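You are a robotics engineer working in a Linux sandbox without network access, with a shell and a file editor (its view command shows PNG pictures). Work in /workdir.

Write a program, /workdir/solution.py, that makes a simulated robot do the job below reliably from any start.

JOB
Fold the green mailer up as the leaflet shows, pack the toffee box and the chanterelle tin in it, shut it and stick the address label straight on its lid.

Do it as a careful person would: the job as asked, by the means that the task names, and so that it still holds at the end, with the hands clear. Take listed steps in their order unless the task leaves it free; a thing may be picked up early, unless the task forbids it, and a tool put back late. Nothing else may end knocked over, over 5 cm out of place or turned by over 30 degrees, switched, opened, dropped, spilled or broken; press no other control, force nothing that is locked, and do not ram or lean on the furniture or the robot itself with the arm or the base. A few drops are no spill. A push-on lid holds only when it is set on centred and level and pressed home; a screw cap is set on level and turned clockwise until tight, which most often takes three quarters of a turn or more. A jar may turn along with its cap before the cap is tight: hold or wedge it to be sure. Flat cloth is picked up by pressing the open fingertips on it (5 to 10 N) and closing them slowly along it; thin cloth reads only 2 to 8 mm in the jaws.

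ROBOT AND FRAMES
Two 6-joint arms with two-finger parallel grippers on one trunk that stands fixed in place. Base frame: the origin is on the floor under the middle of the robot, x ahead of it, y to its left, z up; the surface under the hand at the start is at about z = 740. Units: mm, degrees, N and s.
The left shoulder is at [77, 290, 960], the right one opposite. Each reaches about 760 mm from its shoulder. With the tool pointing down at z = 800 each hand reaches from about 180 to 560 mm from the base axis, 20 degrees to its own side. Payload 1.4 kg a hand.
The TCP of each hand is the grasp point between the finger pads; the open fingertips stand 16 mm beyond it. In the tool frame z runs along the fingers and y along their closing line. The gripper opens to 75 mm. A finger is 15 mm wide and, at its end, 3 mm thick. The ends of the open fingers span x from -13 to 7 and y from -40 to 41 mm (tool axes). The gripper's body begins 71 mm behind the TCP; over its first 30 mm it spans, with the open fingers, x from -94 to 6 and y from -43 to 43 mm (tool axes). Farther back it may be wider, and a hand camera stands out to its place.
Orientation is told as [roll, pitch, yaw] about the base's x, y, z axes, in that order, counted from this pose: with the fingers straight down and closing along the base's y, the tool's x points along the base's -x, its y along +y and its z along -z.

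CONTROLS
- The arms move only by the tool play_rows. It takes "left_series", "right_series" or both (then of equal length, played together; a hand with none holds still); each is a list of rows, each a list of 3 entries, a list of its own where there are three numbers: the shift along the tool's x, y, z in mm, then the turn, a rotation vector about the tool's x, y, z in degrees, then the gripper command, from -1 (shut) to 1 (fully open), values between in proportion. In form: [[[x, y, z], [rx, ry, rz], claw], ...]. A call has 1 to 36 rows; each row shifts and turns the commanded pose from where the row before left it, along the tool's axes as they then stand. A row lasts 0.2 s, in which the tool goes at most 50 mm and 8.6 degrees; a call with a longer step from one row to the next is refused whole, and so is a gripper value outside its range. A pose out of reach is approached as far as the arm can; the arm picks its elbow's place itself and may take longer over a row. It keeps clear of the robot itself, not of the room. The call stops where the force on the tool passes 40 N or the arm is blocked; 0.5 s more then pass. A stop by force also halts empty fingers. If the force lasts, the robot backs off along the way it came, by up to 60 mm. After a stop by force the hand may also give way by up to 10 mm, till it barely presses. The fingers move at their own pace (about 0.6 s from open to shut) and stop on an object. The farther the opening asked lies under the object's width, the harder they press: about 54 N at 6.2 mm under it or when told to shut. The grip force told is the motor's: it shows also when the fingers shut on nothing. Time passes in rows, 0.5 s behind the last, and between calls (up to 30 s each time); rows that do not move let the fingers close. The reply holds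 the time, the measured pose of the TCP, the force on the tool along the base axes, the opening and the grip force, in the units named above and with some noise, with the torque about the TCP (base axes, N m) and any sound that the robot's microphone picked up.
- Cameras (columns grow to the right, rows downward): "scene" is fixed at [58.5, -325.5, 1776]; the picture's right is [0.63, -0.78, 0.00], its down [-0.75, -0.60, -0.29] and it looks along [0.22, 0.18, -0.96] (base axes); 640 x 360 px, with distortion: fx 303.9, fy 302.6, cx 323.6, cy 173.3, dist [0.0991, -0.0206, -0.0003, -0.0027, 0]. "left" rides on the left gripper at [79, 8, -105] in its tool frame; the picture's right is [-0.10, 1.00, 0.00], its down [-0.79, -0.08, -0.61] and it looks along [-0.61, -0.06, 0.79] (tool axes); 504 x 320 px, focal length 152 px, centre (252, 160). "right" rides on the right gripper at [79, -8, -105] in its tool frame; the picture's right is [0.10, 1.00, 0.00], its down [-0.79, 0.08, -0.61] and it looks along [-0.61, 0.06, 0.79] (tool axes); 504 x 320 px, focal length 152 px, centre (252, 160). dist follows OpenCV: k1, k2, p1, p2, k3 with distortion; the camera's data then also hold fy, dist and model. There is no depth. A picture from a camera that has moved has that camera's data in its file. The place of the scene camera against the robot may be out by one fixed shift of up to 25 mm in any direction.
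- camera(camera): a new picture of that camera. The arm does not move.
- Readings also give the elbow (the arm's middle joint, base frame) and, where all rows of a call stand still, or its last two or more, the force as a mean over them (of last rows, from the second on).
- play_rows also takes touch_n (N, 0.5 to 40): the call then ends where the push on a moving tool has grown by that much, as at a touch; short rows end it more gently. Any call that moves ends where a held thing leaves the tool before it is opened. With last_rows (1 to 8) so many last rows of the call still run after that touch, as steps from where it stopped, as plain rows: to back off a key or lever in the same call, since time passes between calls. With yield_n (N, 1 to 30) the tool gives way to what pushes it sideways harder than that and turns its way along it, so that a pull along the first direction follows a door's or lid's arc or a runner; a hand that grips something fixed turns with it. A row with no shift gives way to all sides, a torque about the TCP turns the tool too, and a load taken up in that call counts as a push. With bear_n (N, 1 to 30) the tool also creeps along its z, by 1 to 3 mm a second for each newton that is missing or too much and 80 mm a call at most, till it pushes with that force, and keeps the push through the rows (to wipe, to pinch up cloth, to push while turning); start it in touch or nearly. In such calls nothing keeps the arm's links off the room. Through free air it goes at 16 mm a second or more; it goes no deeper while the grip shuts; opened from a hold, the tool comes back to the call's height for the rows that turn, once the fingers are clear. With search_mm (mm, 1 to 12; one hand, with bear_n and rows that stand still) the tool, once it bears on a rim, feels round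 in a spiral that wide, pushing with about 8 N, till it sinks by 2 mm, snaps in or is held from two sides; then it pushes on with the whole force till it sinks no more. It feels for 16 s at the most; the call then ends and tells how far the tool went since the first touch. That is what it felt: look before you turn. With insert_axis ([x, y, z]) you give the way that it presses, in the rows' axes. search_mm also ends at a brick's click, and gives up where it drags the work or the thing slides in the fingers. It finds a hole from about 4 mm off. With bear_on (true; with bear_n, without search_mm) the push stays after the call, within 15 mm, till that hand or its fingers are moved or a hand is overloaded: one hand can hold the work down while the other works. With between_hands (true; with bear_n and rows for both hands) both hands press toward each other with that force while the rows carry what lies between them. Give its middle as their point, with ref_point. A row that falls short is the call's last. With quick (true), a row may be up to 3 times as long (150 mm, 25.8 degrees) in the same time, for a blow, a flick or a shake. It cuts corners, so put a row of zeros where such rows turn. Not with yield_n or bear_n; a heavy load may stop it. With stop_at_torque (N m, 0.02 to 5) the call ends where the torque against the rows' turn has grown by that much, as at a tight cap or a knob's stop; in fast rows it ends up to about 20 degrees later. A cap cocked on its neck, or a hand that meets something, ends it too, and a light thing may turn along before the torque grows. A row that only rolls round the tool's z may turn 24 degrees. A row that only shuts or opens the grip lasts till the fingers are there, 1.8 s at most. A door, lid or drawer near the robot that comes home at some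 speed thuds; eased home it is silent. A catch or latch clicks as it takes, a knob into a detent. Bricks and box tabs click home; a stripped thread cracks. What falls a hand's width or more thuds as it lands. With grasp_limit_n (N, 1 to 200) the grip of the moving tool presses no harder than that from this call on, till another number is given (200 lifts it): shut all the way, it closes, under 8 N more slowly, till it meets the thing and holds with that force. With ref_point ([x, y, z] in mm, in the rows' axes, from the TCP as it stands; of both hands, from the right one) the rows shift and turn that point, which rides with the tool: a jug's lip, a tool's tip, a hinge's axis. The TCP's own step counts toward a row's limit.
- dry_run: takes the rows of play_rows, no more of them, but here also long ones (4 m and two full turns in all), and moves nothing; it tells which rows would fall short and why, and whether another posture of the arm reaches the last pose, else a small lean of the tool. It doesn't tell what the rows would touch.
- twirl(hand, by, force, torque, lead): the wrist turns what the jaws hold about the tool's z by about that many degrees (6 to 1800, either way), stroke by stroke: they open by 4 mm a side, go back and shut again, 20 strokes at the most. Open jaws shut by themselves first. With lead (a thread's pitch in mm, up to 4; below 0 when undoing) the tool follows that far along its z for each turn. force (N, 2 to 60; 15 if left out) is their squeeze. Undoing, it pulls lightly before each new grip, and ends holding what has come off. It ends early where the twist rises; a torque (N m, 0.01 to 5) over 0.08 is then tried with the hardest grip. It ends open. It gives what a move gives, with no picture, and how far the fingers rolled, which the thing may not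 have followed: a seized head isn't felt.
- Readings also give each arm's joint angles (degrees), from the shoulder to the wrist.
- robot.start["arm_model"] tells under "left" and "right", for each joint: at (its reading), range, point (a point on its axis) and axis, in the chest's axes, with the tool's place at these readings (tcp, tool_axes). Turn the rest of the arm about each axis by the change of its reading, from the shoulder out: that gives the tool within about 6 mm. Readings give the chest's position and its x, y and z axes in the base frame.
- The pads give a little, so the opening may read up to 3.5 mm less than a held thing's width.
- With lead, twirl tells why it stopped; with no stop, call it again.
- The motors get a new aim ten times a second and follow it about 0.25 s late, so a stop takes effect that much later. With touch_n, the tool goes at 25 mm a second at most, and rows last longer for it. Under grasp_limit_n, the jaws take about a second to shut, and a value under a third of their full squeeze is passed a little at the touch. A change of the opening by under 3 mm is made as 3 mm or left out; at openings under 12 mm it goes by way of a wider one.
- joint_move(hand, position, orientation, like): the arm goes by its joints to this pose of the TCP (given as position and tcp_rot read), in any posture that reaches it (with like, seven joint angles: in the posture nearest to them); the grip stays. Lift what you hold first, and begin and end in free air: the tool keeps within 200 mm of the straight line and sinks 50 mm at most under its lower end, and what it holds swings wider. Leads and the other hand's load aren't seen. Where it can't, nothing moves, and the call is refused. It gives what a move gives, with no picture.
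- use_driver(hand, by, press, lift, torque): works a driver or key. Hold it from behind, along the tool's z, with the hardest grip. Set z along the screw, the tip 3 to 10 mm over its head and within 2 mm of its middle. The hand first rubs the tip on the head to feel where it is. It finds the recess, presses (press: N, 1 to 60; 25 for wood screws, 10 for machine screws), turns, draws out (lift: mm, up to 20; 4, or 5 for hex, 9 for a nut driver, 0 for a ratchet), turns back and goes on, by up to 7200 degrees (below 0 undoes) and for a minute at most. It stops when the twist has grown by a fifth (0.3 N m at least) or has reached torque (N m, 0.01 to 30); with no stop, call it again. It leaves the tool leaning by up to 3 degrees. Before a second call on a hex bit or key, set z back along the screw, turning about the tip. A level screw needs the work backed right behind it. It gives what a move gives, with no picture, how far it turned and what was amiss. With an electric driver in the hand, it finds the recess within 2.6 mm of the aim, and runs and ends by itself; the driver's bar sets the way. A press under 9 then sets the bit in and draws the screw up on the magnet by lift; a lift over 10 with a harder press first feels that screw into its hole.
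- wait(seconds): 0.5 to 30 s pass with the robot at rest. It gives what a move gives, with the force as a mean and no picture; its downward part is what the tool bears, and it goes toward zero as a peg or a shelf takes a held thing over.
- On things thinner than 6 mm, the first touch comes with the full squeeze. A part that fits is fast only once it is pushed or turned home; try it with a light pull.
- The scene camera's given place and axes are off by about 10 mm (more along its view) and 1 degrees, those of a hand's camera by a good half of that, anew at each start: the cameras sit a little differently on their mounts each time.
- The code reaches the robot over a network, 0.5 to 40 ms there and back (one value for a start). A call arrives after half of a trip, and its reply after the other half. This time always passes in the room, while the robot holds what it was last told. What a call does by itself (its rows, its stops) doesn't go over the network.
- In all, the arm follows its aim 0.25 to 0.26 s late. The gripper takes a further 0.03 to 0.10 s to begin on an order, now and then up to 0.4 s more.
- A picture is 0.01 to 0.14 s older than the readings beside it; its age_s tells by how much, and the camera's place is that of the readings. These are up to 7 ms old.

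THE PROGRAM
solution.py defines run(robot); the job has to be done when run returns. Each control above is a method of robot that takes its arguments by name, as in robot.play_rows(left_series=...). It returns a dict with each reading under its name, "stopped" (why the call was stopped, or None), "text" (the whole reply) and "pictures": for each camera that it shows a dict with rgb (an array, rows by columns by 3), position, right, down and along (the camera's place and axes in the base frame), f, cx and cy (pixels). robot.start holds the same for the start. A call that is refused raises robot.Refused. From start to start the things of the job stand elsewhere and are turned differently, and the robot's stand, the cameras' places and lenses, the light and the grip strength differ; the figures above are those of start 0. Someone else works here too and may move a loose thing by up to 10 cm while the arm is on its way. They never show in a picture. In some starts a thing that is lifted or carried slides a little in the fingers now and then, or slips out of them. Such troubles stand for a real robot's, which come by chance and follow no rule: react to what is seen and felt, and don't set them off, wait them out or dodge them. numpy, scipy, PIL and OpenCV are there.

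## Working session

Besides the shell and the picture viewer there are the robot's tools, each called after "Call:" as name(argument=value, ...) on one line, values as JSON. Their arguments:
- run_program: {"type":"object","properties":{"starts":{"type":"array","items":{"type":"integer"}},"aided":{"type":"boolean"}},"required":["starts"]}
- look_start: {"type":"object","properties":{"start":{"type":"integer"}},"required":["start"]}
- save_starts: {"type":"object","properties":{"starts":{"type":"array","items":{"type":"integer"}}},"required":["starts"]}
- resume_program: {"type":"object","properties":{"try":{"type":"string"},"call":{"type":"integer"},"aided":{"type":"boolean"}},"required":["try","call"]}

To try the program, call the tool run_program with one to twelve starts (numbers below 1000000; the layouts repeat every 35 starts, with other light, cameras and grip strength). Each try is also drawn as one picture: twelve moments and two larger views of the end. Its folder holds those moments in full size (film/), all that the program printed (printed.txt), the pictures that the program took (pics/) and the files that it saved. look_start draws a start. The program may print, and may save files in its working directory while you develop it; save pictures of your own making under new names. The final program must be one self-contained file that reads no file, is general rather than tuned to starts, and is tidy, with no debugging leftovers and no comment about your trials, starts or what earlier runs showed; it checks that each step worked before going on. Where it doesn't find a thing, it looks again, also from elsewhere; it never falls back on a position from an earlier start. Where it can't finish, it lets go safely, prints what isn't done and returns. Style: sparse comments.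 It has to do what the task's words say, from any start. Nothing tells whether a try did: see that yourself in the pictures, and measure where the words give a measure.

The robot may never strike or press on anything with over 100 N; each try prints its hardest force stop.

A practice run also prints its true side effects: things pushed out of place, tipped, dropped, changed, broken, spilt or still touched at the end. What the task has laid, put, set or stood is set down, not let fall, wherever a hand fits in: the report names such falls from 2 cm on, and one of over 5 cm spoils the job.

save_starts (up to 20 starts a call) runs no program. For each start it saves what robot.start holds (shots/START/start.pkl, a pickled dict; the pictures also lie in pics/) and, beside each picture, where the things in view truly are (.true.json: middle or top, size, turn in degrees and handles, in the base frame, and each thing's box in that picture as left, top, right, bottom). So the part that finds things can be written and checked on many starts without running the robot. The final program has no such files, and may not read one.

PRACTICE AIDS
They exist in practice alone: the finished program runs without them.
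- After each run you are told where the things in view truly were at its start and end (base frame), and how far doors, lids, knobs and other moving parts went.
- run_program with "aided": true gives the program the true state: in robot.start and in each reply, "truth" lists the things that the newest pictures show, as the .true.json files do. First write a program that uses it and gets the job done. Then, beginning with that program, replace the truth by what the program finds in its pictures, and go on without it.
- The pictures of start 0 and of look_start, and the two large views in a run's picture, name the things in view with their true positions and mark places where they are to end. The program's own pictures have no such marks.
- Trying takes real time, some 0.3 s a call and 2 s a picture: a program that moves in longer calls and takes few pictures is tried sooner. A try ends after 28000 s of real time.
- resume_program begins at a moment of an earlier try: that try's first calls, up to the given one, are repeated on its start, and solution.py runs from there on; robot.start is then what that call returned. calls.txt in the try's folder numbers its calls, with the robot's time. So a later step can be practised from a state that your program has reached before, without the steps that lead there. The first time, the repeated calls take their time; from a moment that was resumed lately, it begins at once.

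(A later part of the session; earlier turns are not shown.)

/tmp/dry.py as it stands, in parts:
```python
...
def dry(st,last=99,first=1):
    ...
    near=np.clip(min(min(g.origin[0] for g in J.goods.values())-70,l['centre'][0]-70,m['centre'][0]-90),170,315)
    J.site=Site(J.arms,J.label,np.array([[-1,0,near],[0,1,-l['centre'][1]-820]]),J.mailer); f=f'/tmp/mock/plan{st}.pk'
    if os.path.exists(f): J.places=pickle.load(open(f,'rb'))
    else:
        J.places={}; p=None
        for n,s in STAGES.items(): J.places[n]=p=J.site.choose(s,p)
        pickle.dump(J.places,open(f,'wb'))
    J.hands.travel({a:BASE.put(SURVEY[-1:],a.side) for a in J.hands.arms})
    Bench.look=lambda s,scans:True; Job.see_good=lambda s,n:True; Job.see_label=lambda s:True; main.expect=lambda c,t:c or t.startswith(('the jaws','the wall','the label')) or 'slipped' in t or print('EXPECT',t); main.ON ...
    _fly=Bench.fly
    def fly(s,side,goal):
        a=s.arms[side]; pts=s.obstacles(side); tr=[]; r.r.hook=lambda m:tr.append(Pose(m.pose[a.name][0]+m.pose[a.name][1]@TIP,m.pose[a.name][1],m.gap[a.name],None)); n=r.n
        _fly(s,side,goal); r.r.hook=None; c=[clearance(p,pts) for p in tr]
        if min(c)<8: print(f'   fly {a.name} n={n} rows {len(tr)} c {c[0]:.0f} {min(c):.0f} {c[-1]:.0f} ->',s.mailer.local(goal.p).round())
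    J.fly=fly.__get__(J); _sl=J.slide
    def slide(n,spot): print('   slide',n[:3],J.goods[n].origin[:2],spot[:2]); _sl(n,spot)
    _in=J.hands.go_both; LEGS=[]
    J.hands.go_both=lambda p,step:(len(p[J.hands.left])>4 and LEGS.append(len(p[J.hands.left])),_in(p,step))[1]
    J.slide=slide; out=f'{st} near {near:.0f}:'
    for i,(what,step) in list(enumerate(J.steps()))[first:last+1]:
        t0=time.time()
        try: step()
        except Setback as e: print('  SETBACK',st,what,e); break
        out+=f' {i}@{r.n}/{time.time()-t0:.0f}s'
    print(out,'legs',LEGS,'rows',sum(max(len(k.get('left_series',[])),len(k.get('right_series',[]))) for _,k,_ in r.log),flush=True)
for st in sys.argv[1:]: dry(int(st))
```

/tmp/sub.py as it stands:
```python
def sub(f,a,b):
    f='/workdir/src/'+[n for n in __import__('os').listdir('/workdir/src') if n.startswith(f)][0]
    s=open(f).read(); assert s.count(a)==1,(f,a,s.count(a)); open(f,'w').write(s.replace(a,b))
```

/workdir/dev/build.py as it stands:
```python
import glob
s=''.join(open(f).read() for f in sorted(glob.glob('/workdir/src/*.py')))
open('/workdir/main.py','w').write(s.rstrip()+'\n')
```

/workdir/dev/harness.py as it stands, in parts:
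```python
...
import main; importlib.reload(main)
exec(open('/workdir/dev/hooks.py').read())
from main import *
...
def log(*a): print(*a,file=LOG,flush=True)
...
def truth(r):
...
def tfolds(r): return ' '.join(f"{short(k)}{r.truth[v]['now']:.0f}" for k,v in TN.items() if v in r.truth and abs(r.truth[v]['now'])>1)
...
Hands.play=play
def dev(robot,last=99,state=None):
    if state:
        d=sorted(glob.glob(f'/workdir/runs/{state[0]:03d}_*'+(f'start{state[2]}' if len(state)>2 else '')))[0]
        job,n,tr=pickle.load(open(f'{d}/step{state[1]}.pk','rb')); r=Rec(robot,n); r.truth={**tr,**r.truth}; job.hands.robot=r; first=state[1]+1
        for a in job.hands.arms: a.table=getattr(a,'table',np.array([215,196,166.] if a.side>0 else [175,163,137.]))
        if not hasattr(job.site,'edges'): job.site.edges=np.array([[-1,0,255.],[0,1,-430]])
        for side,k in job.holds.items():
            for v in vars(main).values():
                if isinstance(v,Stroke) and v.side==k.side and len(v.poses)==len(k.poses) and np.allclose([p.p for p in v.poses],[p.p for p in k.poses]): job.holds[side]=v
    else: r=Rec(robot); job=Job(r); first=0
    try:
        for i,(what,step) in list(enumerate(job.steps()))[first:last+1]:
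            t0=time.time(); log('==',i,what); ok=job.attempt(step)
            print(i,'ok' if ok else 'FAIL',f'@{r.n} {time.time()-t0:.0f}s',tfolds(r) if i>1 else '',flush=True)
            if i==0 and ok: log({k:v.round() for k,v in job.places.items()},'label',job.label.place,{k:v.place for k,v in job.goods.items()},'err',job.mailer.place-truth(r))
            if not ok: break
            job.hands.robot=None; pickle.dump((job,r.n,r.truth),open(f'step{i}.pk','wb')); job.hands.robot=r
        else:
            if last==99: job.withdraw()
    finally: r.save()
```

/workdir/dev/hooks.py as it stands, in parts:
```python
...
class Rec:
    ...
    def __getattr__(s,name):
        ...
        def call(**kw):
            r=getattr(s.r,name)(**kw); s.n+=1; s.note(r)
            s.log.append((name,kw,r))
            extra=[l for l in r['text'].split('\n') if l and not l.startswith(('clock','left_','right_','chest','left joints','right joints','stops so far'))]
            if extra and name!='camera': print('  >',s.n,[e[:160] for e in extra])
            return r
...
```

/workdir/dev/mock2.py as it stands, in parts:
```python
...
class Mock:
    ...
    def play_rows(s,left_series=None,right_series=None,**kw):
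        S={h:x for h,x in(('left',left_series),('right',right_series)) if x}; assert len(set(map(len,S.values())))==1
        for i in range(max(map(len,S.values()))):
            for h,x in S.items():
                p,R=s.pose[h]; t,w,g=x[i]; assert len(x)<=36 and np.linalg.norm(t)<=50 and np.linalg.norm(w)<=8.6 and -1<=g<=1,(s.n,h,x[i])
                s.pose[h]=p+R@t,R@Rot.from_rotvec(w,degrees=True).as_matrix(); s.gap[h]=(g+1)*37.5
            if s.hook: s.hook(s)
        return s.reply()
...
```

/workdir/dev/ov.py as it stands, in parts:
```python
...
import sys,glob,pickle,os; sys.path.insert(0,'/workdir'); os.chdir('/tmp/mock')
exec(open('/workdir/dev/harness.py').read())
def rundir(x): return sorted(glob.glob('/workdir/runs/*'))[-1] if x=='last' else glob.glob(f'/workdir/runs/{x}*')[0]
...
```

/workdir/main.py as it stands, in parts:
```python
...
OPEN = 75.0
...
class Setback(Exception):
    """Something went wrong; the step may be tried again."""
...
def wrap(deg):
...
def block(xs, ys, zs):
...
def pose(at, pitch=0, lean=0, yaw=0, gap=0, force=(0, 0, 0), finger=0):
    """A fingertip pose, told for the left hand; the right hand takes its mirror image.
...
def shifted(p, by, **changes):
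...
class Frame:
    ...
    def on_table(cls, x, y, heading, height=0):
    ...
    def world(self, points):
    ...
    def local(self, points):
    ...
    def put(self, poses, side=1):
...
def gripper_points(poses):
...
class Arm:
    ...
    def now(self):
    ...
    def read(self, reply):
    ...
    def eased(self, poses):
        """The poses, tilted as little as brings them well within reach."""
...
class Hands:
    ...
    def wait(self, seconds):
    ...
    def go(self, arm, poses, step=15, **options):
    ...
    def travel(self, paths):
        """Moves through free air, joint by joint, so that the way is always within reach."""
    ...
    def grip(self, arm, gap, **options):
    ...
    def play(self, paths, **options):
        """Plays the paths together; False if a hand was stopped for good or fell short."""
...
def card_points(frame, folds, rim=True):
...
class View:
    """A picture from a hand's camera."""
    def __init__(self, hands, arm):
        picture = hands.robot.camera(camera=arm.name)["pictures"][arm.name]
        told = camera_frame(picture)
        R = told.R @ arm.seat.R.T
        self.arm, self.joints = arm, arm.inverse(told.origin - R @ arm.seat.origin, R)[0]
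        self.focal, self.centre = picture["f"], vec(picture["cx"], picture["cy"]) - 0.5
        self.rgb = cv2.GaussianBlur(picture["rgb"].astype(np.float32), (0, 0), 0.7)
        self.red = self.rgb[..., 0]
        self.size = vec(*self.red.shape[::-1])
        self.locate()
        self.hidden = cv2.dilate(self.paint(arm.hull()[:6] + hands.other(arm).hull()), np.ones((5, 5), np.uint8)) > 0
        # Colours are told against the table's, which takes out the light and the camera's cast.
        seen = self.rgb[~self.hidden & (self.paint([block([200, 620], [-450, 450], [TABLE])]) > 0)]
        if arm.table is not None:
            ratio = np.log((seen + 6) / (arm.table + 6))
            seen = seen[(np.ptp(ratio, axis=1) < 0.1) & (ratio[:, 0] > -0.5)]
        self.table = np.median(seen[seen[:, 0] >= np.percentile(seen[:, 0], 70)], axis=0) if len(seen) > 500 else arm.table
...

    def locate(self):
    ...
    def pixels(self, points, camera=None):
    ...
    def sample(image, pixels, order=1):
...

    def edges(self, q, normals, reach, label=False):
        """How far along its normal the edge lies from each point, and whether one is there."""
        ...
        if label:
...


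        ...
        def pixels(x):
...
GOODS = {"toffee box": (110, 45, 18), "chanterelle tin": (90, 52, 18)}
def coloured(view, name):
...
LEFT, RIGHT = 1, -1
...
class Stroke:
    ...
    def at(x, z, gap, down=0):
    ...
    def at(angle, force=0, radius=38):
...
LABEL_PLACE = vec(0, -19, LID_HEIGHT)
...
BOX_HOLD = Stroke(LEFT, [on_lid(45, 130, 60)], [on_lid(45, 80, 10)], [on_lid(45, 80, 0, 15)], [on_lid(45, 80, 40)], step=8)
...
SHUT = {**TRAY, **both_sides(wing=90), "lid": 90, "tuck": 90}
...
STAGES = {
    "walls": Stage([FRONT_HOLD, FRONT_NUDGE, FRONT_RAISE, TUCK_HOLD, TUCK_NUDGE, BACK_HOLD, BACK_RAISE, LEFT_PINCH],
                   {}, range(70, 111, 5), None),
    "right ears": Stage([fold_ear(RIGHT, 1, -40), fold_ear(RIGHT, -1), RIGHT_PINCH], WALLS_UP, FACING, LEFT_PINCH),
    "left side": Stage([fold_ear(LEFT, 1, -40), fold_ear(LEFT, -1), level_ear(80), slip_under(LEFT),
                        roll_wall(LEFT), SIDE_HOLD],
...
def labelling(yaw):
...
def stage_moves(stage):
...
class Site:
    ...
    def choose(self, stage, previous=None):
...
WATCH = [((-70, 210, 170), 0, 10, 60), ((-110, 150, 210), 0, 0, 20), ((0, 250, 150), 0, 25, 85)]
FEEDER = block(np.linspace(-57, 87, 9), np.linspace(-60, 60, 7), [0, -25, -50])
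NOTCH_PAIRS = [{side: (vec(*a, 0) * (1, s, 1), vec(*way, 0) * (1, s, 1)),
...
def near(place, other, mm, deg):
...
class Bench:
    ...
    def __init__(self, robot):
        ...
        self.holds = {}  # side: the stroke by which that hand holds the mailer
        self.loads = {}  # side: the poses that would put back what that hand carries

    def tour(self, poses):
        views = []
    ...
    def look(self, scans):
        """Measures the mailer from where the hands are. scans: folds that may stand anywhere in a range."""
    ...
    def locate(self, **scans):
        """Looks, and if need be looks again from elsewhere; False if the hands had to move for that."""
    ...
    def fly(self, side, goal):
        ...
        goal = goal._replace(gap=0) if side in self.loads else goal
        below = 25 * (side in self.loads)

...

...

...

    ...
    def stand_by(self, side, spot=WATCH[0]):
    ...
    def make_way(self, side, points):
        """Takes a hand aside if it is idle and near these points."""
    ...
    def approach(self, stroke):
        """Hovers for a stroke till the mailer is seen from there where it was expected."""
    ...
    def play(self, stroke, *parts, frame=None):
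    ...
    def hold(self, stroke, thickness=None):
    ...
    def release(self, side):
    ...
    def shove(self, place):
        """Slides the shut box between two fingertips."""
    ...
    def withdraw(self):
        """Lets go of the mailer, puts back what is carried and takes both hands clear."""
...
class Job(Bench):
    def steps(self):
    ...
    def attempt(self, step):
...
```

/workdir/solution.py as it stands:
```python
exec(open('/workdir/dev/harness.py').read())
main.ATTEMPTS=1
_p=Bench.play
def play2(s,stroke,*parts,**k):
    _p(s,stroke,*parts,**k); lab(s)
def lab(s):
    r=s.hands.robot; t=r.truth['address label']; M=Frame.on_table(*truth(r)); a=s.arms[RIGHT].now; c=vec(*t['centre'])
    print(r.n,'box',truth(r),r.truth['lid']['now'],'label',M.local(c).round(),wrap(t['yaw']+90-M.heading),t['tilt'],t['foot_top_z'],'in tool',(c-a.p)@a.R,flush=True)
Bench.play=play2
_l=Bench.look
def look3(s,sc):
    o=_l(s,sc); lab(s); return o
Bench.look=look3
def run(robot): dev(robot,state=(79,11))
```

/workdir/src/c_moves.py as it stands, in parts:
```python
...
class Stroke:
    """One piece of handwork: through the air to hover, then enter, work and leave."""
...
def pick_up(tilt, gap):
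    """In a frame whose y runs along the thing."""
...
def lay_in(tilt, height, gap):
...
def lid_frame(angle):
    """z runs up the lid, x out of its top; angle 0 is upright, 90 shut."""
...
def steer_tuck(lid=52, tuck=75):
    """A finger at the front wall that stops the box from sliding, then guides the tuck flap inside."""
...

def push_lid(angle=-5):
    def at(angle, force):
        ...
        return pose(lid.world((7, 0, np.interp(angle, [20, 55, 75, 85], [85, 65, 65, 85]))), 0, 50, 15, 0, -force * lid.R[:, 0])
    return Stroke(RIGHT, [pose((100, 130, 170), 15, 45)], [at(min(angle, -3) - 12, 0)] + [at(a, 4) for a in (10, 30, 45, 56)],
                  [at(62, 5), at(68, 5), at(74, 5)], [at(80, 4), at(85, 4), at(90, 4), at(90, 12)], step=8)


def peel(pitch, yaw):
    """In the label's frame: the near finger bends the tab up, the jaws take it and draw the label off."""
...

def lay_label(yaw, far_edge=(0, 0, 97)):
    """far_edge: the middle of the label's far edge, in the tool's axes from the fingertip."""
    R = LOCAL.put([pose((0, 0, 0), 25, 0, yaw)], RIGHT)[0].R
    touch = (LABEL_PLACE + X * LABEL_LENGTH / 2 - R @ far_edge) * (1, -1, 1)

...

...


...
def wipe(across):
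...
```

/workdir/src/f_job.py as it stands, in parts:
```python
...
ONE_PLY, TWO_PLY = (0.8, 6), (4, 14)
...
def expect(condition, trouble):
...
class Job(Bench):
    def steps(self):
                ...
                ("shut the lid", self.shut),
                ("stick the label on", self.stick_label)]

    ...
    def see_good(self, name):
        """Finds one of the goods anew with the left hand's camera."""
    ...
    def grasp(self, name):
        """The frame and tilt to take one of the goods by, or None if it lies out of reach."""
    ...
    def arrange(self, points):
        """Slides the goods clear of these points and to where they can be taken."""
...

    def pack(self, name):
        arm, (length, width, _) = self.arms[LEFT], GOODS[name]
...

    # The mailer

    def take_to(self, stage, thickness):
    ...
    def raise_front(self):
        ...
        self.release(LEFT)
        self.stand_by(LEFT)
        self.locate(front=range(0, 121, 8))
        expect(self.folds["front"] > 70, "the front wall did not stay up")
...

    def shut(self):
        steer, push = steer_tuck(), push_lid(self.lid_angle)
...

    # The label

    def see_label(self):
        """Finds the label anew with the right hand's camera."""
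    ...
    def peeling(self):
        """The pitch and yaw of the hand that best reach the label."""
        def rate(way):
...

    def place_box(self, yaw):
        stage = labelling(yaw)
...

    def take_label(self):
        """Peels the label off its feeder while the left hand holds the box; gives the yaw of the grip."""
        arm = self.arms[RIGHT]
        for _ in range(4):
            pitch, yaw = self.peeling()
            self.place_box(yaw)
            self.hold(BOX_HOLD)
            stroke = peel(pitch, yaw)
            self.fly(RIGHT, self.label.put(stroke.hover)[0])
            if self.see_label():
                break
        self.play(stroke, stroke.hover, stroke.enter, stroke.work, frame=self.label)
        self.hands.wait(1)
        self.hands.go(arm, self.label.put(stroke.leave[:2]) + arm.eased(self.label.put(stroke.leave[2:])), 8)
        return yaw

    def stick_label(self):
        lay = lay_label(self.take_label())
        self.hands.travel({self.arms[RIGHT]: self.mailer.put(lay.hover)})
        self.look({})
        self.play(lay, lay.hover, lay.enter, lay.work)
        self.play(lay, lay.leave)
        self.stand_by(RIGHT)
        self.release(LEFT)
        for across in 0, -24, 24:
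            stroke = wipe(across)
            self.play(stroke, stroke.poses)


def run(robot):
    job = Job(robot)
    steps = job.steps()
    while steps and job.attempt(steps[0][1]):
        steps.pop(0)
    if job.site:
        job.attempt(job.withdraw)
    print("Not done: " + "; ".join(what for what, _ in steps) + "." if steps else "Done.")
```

```bash
cd /workdir; cat > /tmp/e3.py <<'E'
exec(open('/tmp/sub.py').read())
sub('c','''    return Stroke(RIGHT, [pose((100, 130, 170), 15, 45)], [at(min(angle, -3) - 12, 0)] + [at(a, 4) for a in (10, 30, 45, 56)],
''','''    return Stroke(RIGHT, [pose((100, 130, 170), 15, 45)],
                  [at(min(angle, 45) - 18, 0)] + [at(a, 4) for a in (10, 30, 45, 56) if a > min(angle, 45)],
''')
sub('c','def push_lid(angle=-5):','def push_lid(angle=0):')
sub('c','def lay_label(yaw, far_edge=(0, 0, 97)):\n    """far_edge: the middle of the label\'s far edge, in the tool\'s axes from the fingertip."""\n','def lay_label(yaw):\n    """The hanging label\'s far edge sticks first; the hand then sinks toward the front and slips off."""\n')
sub('c','R @ far_edge)','R @ (97 * Z))')
s=open('/workdir/src/f_job.py').read()
a=s.index('    def pack(self, name):'); b=s.index('    # The mailer\n')
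s=s[:a]+'''    def take_good(self, name):
        """Grips one of the goods and lifts it; gives the hand's tilt."""
        arm, width = self.arms[LEFT], GOODS[name][1]
        for _ in range(4):
            if not self.grasp(name):
                self.arrange(card_points(self.mailer, self.folds))
            expect(self.grasp(name), f"the {name} is out of reach")
            frame, tilt = self.grasp(name)
            hover = frame.put(pick_up(tilt, OPEN).hover)
            self.make_way(RIGHT, gripper_points(hover))
            self.fly(LEFT, hover[0])
            if self.see_good(name) and self.grasp(name) and abs(wrap(self.grasp(name)[0].heading - frame.heading)) < 25:
                break
        else:
            raise Setback(f"the {name} does not stay in place")
        frame, pick = self.grasp(name)[0], pick_up(tilt, OPEN)
        self.play(pick, pick.hover, pick.enter, frame=frame)
        self.hands.grip(arm, 0, grasp_limit_n=20)
        self.hands.wait(1)
        expect(abs(arm.gap - width + 1.5) < 5, f"the jaws missed the {name}")
        self.loads[LEFT] = frame.put(pick.leave + pick.work + pick.enter[::-1] + pick.hover)
        self.handled.add(name)
        self.play(pick, pick.leave, frame=frame)
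        return tilt

    def in_box(self, name):
        length, width, _ = GOODS[name]
        self.fly(LEFT, self.mailer.put([pose((-5, 0, 100), 0, 15, 90, width + 10)])[0])
        view = View(self.hands, self.arms[LEFT])
        inside = self.mailer.world(block(np.arange(-48, 49, 4), np.arange(-80, 81, 4), [30]))
        return 16 * view.sample(coloured(view, name), view.pixels(inside), 0).sum() > 0.4 * length * width

    def pack(self, name):
        arm, width = self.arms[LEFT], GOODS[name][1]
        height = 3 + sum(size[2] for other, size in GOODS.items() if other not in self.goods)

        def check_grip():
            if arm.gap < width - 8:
                del self.loads[LEFT]
                raise Setback(f"the {name} slipped out")

        if LEFT in self.holds or not near(self.mailer.place, self.places["packing"], 25, 8):
            self.take_to("packing", TWO_PLY)
            self.release(LEFT)
        if not (name in self.handled and self.in_box(name)):
            lay = lay_in(self.take_good(name), height, width + 10)
            check_grip()
            self.approach(lay)
            check_grip()
            self.play(lay, lay.hover, lay.enter)
            check_grip()
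            self.play(lay, lay.work)
            del self.loads[LEFT]
            self.hands.grip(arm, width + 10, grasp_limit_n=200)
            self.play(lay, lay.leave)
            expect(self.in_box(name), f"the {name} does not lie in the box")
        del self.goods[name]

'''+s[b:]
a=s.index('    def shut(self):'); b=s.index('    # The label\n')
s=s[:a]+'''    def place_box(self, stage):
        """Shoves the box to a better place for this stage, if it stands badly."""
        moves = stage_moves(stage._replace(carrier=None))
        for _ in range(3):
            here = self.site.rate(moves, stage.folds, self.mailer.place[None])[0]
            if here > 30:
                return
            place = self.site.choose(stage._replace(carrier=None), self.mailer.place)
            if self.site.rate(moves, stage.folds, place[None])[0] < here + 8:
                return
            self.release(LEFT)
            self.shove(place)

    def pushed_angle(self):
        """The lid's angle, told by the fingertip that lies on it."""
        x, _, z = lid_frame(0).local(self.mailer.local(self.arms[RIGHT].now.p))
        return np.degrees(np.arctan2(-x, z)) + 3

    def see_lid(self):
        self.locate(lid=range(-20, 95, 6), tuck=range(50, 120, 10))

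    def shut(self):
        self.see_lid()
        self.place_box(STAGES["shutting"])
        steer, push = steer_tuck(), push_lid(self.lid_angle)
        if self.lid_angle < 60:
            self.approach(steer)
            self.fly(RIGHT, self.mailer.put(push.hover)[0])
            self.play(steer, steer.hover, steer.enter)
            self.play(push, push.hover, push.enter)
            steer = steer_tuck(self.pushed_angle(), self.folds["tuck"])
            self.play(steer, steer.work)
            self.play(push, push.work)
            self.play(steer, steer.leave)
        else:
            self.approach(push)
            self.play(push, push.hover, push.enter, push.work)
        expect(self.pushed_angle() > 65, "the tuck flap caught on the front wall")
        self.play(push, push.leave)
        self.hands.wait(15)
        self.play(push, [shifted(push.leave[-1], 60 * Z, force=0 * Z)])
        self.folds = dict(SHUT)
        self.stand_by(RIGHT)
        self.see_lid()
        expect(self.lid_angle > 82 and self.folds["tuck"] > 75, "the lid did not stay shut")
        self.folds = dict(SHUT)

'''+s[b:]
a=s.index('    def place_box(self, yaw):'); b=s.index('\n\ndef run(robot):')
s=s[:a]+'''    def take_label(self):
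        """Peels the label off its feeder while the left hand holds the box; gives the yaw of the grip."""
        arm = self.arms[RIGHT]
        for _ in range(4):
            pitch, yaw = self.peeling()
            self.place_box(labelling(yaw))
            self.hold(BOX_HOLD)
            stroke = peel(pitch, yaw)
            self.fly(RIGHT, self.label.put(stroke.hover)[0])
            if self.see_label():
                break
        self.play(stroke, stroke.hover, stroke.enter, stroke.work, frame=self.label)
        self.hands.wait(1)
        self.hands.go(arm, self.label.put(stroke.leave[:2]) + arm.eased(self.label.put(stroke.leave[2:])), 8)
        expect(View(self.hands, arm).whiteness(self.label) < 0.5, "the label stayed on its feeder")
        self.loads[RIGHT] = self.label.sub(-LABEL_PLACE).put(lay_label(yaw).poses)
        return yaw

    def stick_label(self):
        lay = lay_label(self.take_label())
        expect(self.hands.travel({self.arms[RIGHT]: self.mailer.put(lay.hover)}), "the label could not be carried over")
        self.look({})
        self.play(lay, lay.hover, lay.enter)
        del self.loads[RIGHT]
        self.play(lay, lay.work)
        self.play(lay, lay.leave)

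    def rub_label(self):
        self.stand_by(RIGHT)
        self.release(LEFT)
        self.approach(wipe(0))
        expect(View(self.hands, self.arms[LEFT]).whiteness(self.mailer.sub(LABEL_PLACE)) > 0.5, "the label is not on the lid")
        for stroke in wipe(0), wipe(-24), wipe(24):
            self.play(stroke, stroke.poses)
        self.stand_by(LEFT)
        self.see_lid()
        expect(self.lid_angle > 82, "the lid has come open")
'''+s[b:]
open('/workdir/src/f_job.py','w').write(s)
sub('f','''                ("stick the label on", self.stick_label)]''','''                ("stick the label on", self.stick_label),
                ("rub the label down", self.rub_label)]''')
sub('f','''        self.stand_by(LEFT)
        self.locate(lid=range(-60, 30, 8), tuck=range(0, 150, 10), left_wing''','''        self.stand_by(LEFT)
        self.locate(lid=range(-60, 30, 8), tuck=range(0, 150, 10), left_wing''')
sub('e','''        self.loads = {}  # side: the poses that would put back what that hand carries
''','''        self.loads = {}  # side: the poses that would put back what that hand carries
        self.handled = set()  # goods that have been picked up
''')
sub('e','below = 25 * (side in self.loads)','below = HANGING[side] * (side in self.loads)')
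sub('e','''FEEDER = block(''','''HANGING = {LEFT: 25, RIGHT: 100}  # how far the goods and the label reach beyond the fingertips
FEEDER = block(''')
sub('b','''    def edges(self, q, normals''','''    def whiteness(self, label):
        """The share of a label's place that is white, as far as it is in sight."""
        q = self.pixels(label.world(block(np.arange(-25, 50, 5), np.arange(-30, 31, 5), [0])))
        white = self.sample(self.red, q)[self.sample(~self.hidden, q, 0) > 0] > 0.55 * self.table[0]
        return white.sum() / max(len(white), 1)

    def edges(self, q, normals''')
E
python3 /tmp/e3.py; python3 dev/build.py; rm /tmp/mock/plan*.pk; sed -i 's/Job.see_label=lambda s:True;/Job.see_label=lambda s:True; Job.in_box=lambda s,n:True; Job.see_lid=lambda s:0; View.whiteness=lambda s,l:.4;/' /tmp/dry.py; time python3 /tmp/dry.py 10
```

```text
   slide tof [595. 214.] [375. 225.]
  SETBACK 10 pack the toffee box the toffee box slipped out
10 near 315: 1@5/1s 2@50/5s 3@75/0s 4@87/0s 5@100/0s 6@115/0s 7@130/0s legs [6, 17, 14, 17] rows 1421
real	0m15.775s
user	0m14.757s
sys	0m1.091s
```

```bash
cd /workdir; cat > /tmp/e4.py <<'E'
exec(open('/tmp/sub.py').read())
sub('f','''        self.release(LEFT)
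        self.approach(wipe(0))
        expect(View(self.hands, self.arms[LEFT]).whiteness(self.mailer.sub(LABEL_PLACE)) > 0.5, "the label is not on the lid")
''','''        self.locate()
        expect(View(self.hands, self.arms[RIGHT]).whiteness(self.mailer.sub(LABEL_PLACE)) > 0.5, "the label is not on the lid")
        self.release(LEFT)
        self.fly(LEFT, self.mailer.put(wipe(0).hover)[0])
''')
s=open('/workdir/dev/mock2.py').read()
s=s.replace("        for i in range(max(","        s.floor={20:48,200:0}.get(kw.get('grasp_limit_n'),getattr(s,'floor',0))\n        for i in range(max(").replace("s.gap[h]=(g+1)*37.5","s.gap[h]=max((g+1)*37.5,s.floor*(h=='left'))")
open('/workdir/dev/mock2.py','w').write(s)
s=open('/tmp/dry.py').read()
s=s.replace("'the label'))","'the label','the tuck'))").replace("J.slide=slide;","J.slide=slide; _sh=J.shove; J.shove=lambda p:(print('   shove',J.mailer.place,p),_sh(p));")
s=s.replace("print(out,'legs'","print(out,[tuple(int(x) for x in p) for p in J.places.values()][-3:],J.peeling(),'legs'")
open('/tmp/dry.py','w').write(s)
E
python3 /tmp/e4.py; python3 dev/build.py; (OMP_NUM_THREADS=1 python3 /tmp/dry.py $(seq 0 2 34) > /tmp/dry0.txt 2>&1 &  OMP_NUM_THREADS=1 python3 /tmp/dry.py $(seq 1 2 33) > /tmp/dry1.txt 2>&1; wait); cat /tmp/dry0.txt /tmp/dry1.txt | sed -E 's/ [0-9]+@[0-9]+\/[0-9]+s//g' | cut -c1-170
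```

```text
   slide tof [475. 174.] [495. 270.]
   fly right n=65 rows 9 c 50 5 5 -> [ -91. -175.   45.]
0 near 198: [(386, -20, -10), (386, -20, 0), (398, -35, -5)] (0, 90) legs [19] rows 2053
   slide cha [338. 261.] [330. 345.]
   shove [386. -20. -10.] [386. -80.  15.]
2 near 268: [(386, -50, -20), (374, -5, 0), (386, -20, -10)] (25, -90) legs [19, 9, 10] rows 2228
   slide cha [395. 333.] [390. 360.]
   slide tof [608. 248.] [480. 390.]
4 near 315: [(410, -50, -15), (410, -5, 0), (410, -5, 0)] (25, 90) legs [16, 13] rows 2103
   slide cha [369. 421.] [375. 465.]
6 near 299: [(386, 145, -5), (398, 85, 10), (410, 40, 0)] (25, 90) legs [19, 19] rows 2153
   slide cha [362. 292.] [360. 345.]
8 near 292: [(386, 10, -5), (386, 10, 0), (398, -5, -5)] (25, 90) legs [15, 17] rows 2060
   slide tof [595. 214.] [375. 225.]
   shove [410.  -5.   0.] [410. -65.  15.]
10 near 315: [(410, -65, -15), (410, -5, 0), (410, -5, 0)] (25, -90) legs [6, 17, 14, 17, 9] rows 2315
   slide tof [545. 323.] [480. 360.]
12 near 295: [(386, -35, -10), (386, 10, 0), (398, -5, -5)] (25, 90) legs [23, 20] rows 2210
   slide tof [394. 369.] [345. 465.]
14 near 275: [(482, 25, -15), (434, 25, 0), (422, 10, 0)] (25, 90) legs [5] rows 2051
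16 near 315: [(410, 70, -5), (410, 40, 0), (410, 25, 0)] (25, 90) legs [16] rows 2007
   slide tof [685. 481.] [405. 540.]
18 near 315: [(410, -20, -15), (410, -5, 0), (410, -5, 0)] (25, 90) legs [12] rows 2114
   slide cha [316. 350.] [315. 405.]
   slide tof [441. 236.] [435. 405.]
20 near 246: [(374, 85, 0), (386, 55, 5), (410, 10, 0)] (25, 90) legs [8] rows 2075
   slide tof [387. 278.] [465. 330.]
   slide cha [277. 209.] [315. 330.]
22 near 207: [(374, -5, -5), (386, -20, 0), (398, -35, -5)] (15, 90) legs [16] rows 2109
   slide cha [513. 121.] [480. 300.]
   shove [386. -65. -10.] [386. -80.  15.]
24 near 264: [(386, -80, -15), (374, -50, -10), (386, -65, -10)] (25, -90) legs [6, 12, 10] rows 2240
   slide tof [376. 330.] [465. 360.]
   slide cha [258. 207.] [300. 360.]
   shove [410.  10.   0.] [386. -80.  15.]
26 near 188: [(374, 70, 0), (386, 25, 0), (410, 10, 0)] (25, -90) legs [19, 12, 11] rows 2256
28 near 300: [(386, 25, -10), (386, 70, 10), (410, -5, 0)] (25, 90) legs [21] rows 2022
   slide cha [299. 189.] [315. 345.]
   slide tof [546. 130.] [480. 315.]
30 near 229: [(386, 10, -5), (386, 10, 0), (398, -5, -5)] (25, 90) legs [18] rows 2104
32 near 302: [(398, 55, -5), (398, 25, 0), (410, 10, 0)] (25, 90) legs [11] rows 2019
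   slide tof [672. 307.] [375. 495.]
34 near 315: [(410, 25, -15), (410, -5, 0), (410, -5, 0)] (30, 90) legs [13, 6, 8] rows 2139
   slide tof [461. 317.] [465. 375.]
1 near 170: [(386, 25, -5), (386, 25, 0), (410, -5, 0)] (0, 90) legs [7] rows 2047
   slide cha [511. 172.] [465. 210.]
   shove [410.  -5.   0.] [410. -65.  15.]
3 near 315: [(410, 10, -10), (410, -5, 0), (410, -5, 0)] (25, -90) legs [32, 9] rows 2125
   slide cha [404. 250.] [435. 375.]
5 near 307: [(398, 55, -5), (398, 25, 0), (410, 10, 0)] (25, 90) legs [13, 20] rows 2106
   slide cha [416. 262.] [480. 330.]
7 near 315: [(410, -20, -10), (410, -5, 0), (410, -5, 0)] (25, 90) legs [16] rows 2050
   shove [410.  10.   0.] [386. -80.  15.]
9 near 195: [(374, 85, 0), (386, 55, 5), (410, 10, 0)] (25, -90) legs [11, 11] rows 2122
   slide tof [458. 122.] [480. 285.]
   slide cha [310. 124.] [315. 315.]
11 near 229: [(386, -35, -10), (386, -35, -5), (398, -50, -5)] (15, 90) legs [18, 15] rows 2190
   slide cha [321. 255.] [315. 330.]
   shove [410.  -5.   0.] [386. -80.  15.]
13 near 251: [(386, 25, -5), (386, 25, 0), (410, -5, 0)] (25, -90) legs [14, 10] rows 2142
   slide tof [600. 389.] [585. 465.]
   slide tof [585. 465.] [465. 360.]
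15 near 296: [(386, 145, -5), (398, 85, 10), (410, 40, 0)] (25, 90) legs [12, 9] rows 2094
   slide cha [377. 292.] [375. 360.]
   slide tof [501. 246.] [495. 330.]
17 near 307: [(410, 55, -5), (398, 25, 0), (410, 10, 0)] (25, 90) legs [15, 16] rows 2159
   shove [398. -50.  -5.] [386. -80.  15.]
19 near 222: [(386, -35, -10), (386, -35, -5), (398, -50, -5)] (25, -90) legs [22, 9] rows 2158
   slide cha [318. 368.] [345. 510.]
   slide tof [487. 345.] [480. 510.]
   fly right n=75 rows 6 c 29 5 5 -> [ -91. -175.   45.]
21 near 170: [(374, 115, 0), (386, 25, 0), (398, 10, -5)] (0, 90) legs [15] rows 2197
   slide cha [368. 184.] [360. 345.]
23 near 298: [(386, -50, -15), (386, -5, 0), (398, -20, -5)] (25, 90) legs [22] rows 2176
   slide tof [463. 336.] [465. 390.]
25 near 218: [(374, 85, 0), (386, 55, 5), (410, 10, 0)] (25, 90) legs [13, 16] rows 2074
27 near 210: [(374, 70, 0), (386, 25, 0), (410, -5, 0)] (25, 90) legs [8] rows 2043
   fly right n=28 rows 6 c 20 3 5 -> [-135.   30.   40.]
29 near 304: [(410, 160, -5), (398, 100, 15), (410, 40, 0)] (25, 90) legs [11, 17] rows 2120
31 near 311: [(398, 85, -10), (410, 115, 15), (410, 25, 0)] (25, 90) legs [15, 15] rows 2083
   slide cha [373. 217.] [480. 315.]
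   slide tof [608. 235.] [570. 240.]
   shove [410. -35.   0.] [398. -65.  15.]
33 near 303: [(398, -65, -15), (398, -20, 0), (410, -35, 0)] (25, -90) legs [21, 8] rows 2195
```

```bash
cd /workdir
python3 - <<'E'
s=open('/workdir/dev/harness.py').read()
s=s.replace("            print(i,'ok' if ok else 'FAIL',f'@{r.n} {time.time()-t0:.0f}s',tfolds(r) if i>1 else '',flush=True)\n","            log('##',i,'ok' if ok else 'FAIL',f'@{r.n} {time.time()-t0:.0f}s',truth(r),tfolds(r) if i>1 else '',labinfo(r) if i>11 else '',goodsinfo(r) if i in(8,9) else '')\n            if not ok or i==min(last,len(job.steps())-1): print(i,'ok' if ok else 'FAIL',r.n,labinfo(r) if i>11 else '')\n")
s=s.replace("def dev(robot","""def labinfo(r):
    t=r.truth['address label']; M=Frame.on_table(*truth(r)); return f"label {M.local(t['centre']).round()} {wrap(t['yaw']+90-M.heading)} {t['foot_top_z']} lid {r.truth['lid']['now']}"
def goodsinfo(r):
    M=Frame.on_table(*truth(r)); return ' '.join(f"{n[:3]}{M.local(r.truth[n]['centre']).round()}{wrap(r.truth[n]['yaw']-M.heading):.0f}" for n in GOODS if n in r.truth)
def mprint(*a): log('!!',f'[{RR[0].n}]',*a)
main.print=mprint; RR=[None]
_sg=Job.see_good
def see_good(s,name):
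    o=_sg(s,name); r=s.hands.robot; t=r.truth[name]; log(f' [{r.n}] good',name[:3],o,s.goods[name].place.round(),'err',(s.goods[name].origin[:2]-t['centre'][:2]).round(),round((s.goods[name].heading-t['yaw']+90)%180-90)); return o
Job.see_good=see_good
_sl=Job.see_label
def see_label(s):
    o=_sl(s); r=s.hands.robot; t=r.truth['address label']; log(f' [{r.n}] label',o,s.label.place.round(),'err',(s.label.origin[:2]-t['centre'][:2]).round(),round(wrap(s.label.heading-t['yaw']-90),1),s.peeling()); return o
Job.see_label=see_label
_w=View.whiteness
def whiteness(s,l): o=_w(s,l); log('  whiteness',round(o,2)); return o
View.whiteness=whiteness
def dev(robot""")
s=s.replace("    try:\n        for i,(what","    RR[0]=r\n    if not hasattr(job,'handled'): job.handled=set()\n    try:\n        for i,(what")
s=s.replace("if last==99: job.withdraw()","if last==99: job.attempt(job.withdraw)")
open('/workdir/dev/harness.py','w').write(s)
s=open('/workdir/dev/hooks.py').read()
s=s.replace("print('  >',s.n,[e[:160] for e in extra])","log('  >',s.n,[e[:160] for e in extra])")
open('/workdir/dev/hooks.py','w').write(s)
E
cat > solution.py <<'E'
exec(open('/workdir/dev/harness.py').read())
main.ATTEMPTS=2
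def run(robot): dev(robot)
E
cat > /tmp/sum.py <<'E'
import sys,glob,re
A=sys.argv[1:]
D=sorted(glob.glob('/workdir/runs/*'))[-int(A[0]):] if len(A[0])<3 else [d for a in A for d in glob.glob(f'/workdir/runs/{a}*')]
for d in D:
    try: L=open(d+'/log.txt').read().split('\n')
    except: print(d,'no log'); continue
    ok=[l for l in L if l.startswith('##')]
    print('=====',d[14:],' '.join(l.split()[1]+l.split()[3] for l in ok),sum(int(l.split()[4][:-1]) for l in ok),'s')
    for l in L:
        if l.startswith('!!') or 'FAILED' in l or (l.startswith('  >') and 'heard: click' not in l): print('  ',l[:170])
    if ok: print('  ',ok[-1][:230])
E
df -h /workdir | tail -1; du -sh runs
```

```text
/dev/vda        252G  2.5G   79G   4% /
981M	runs
```

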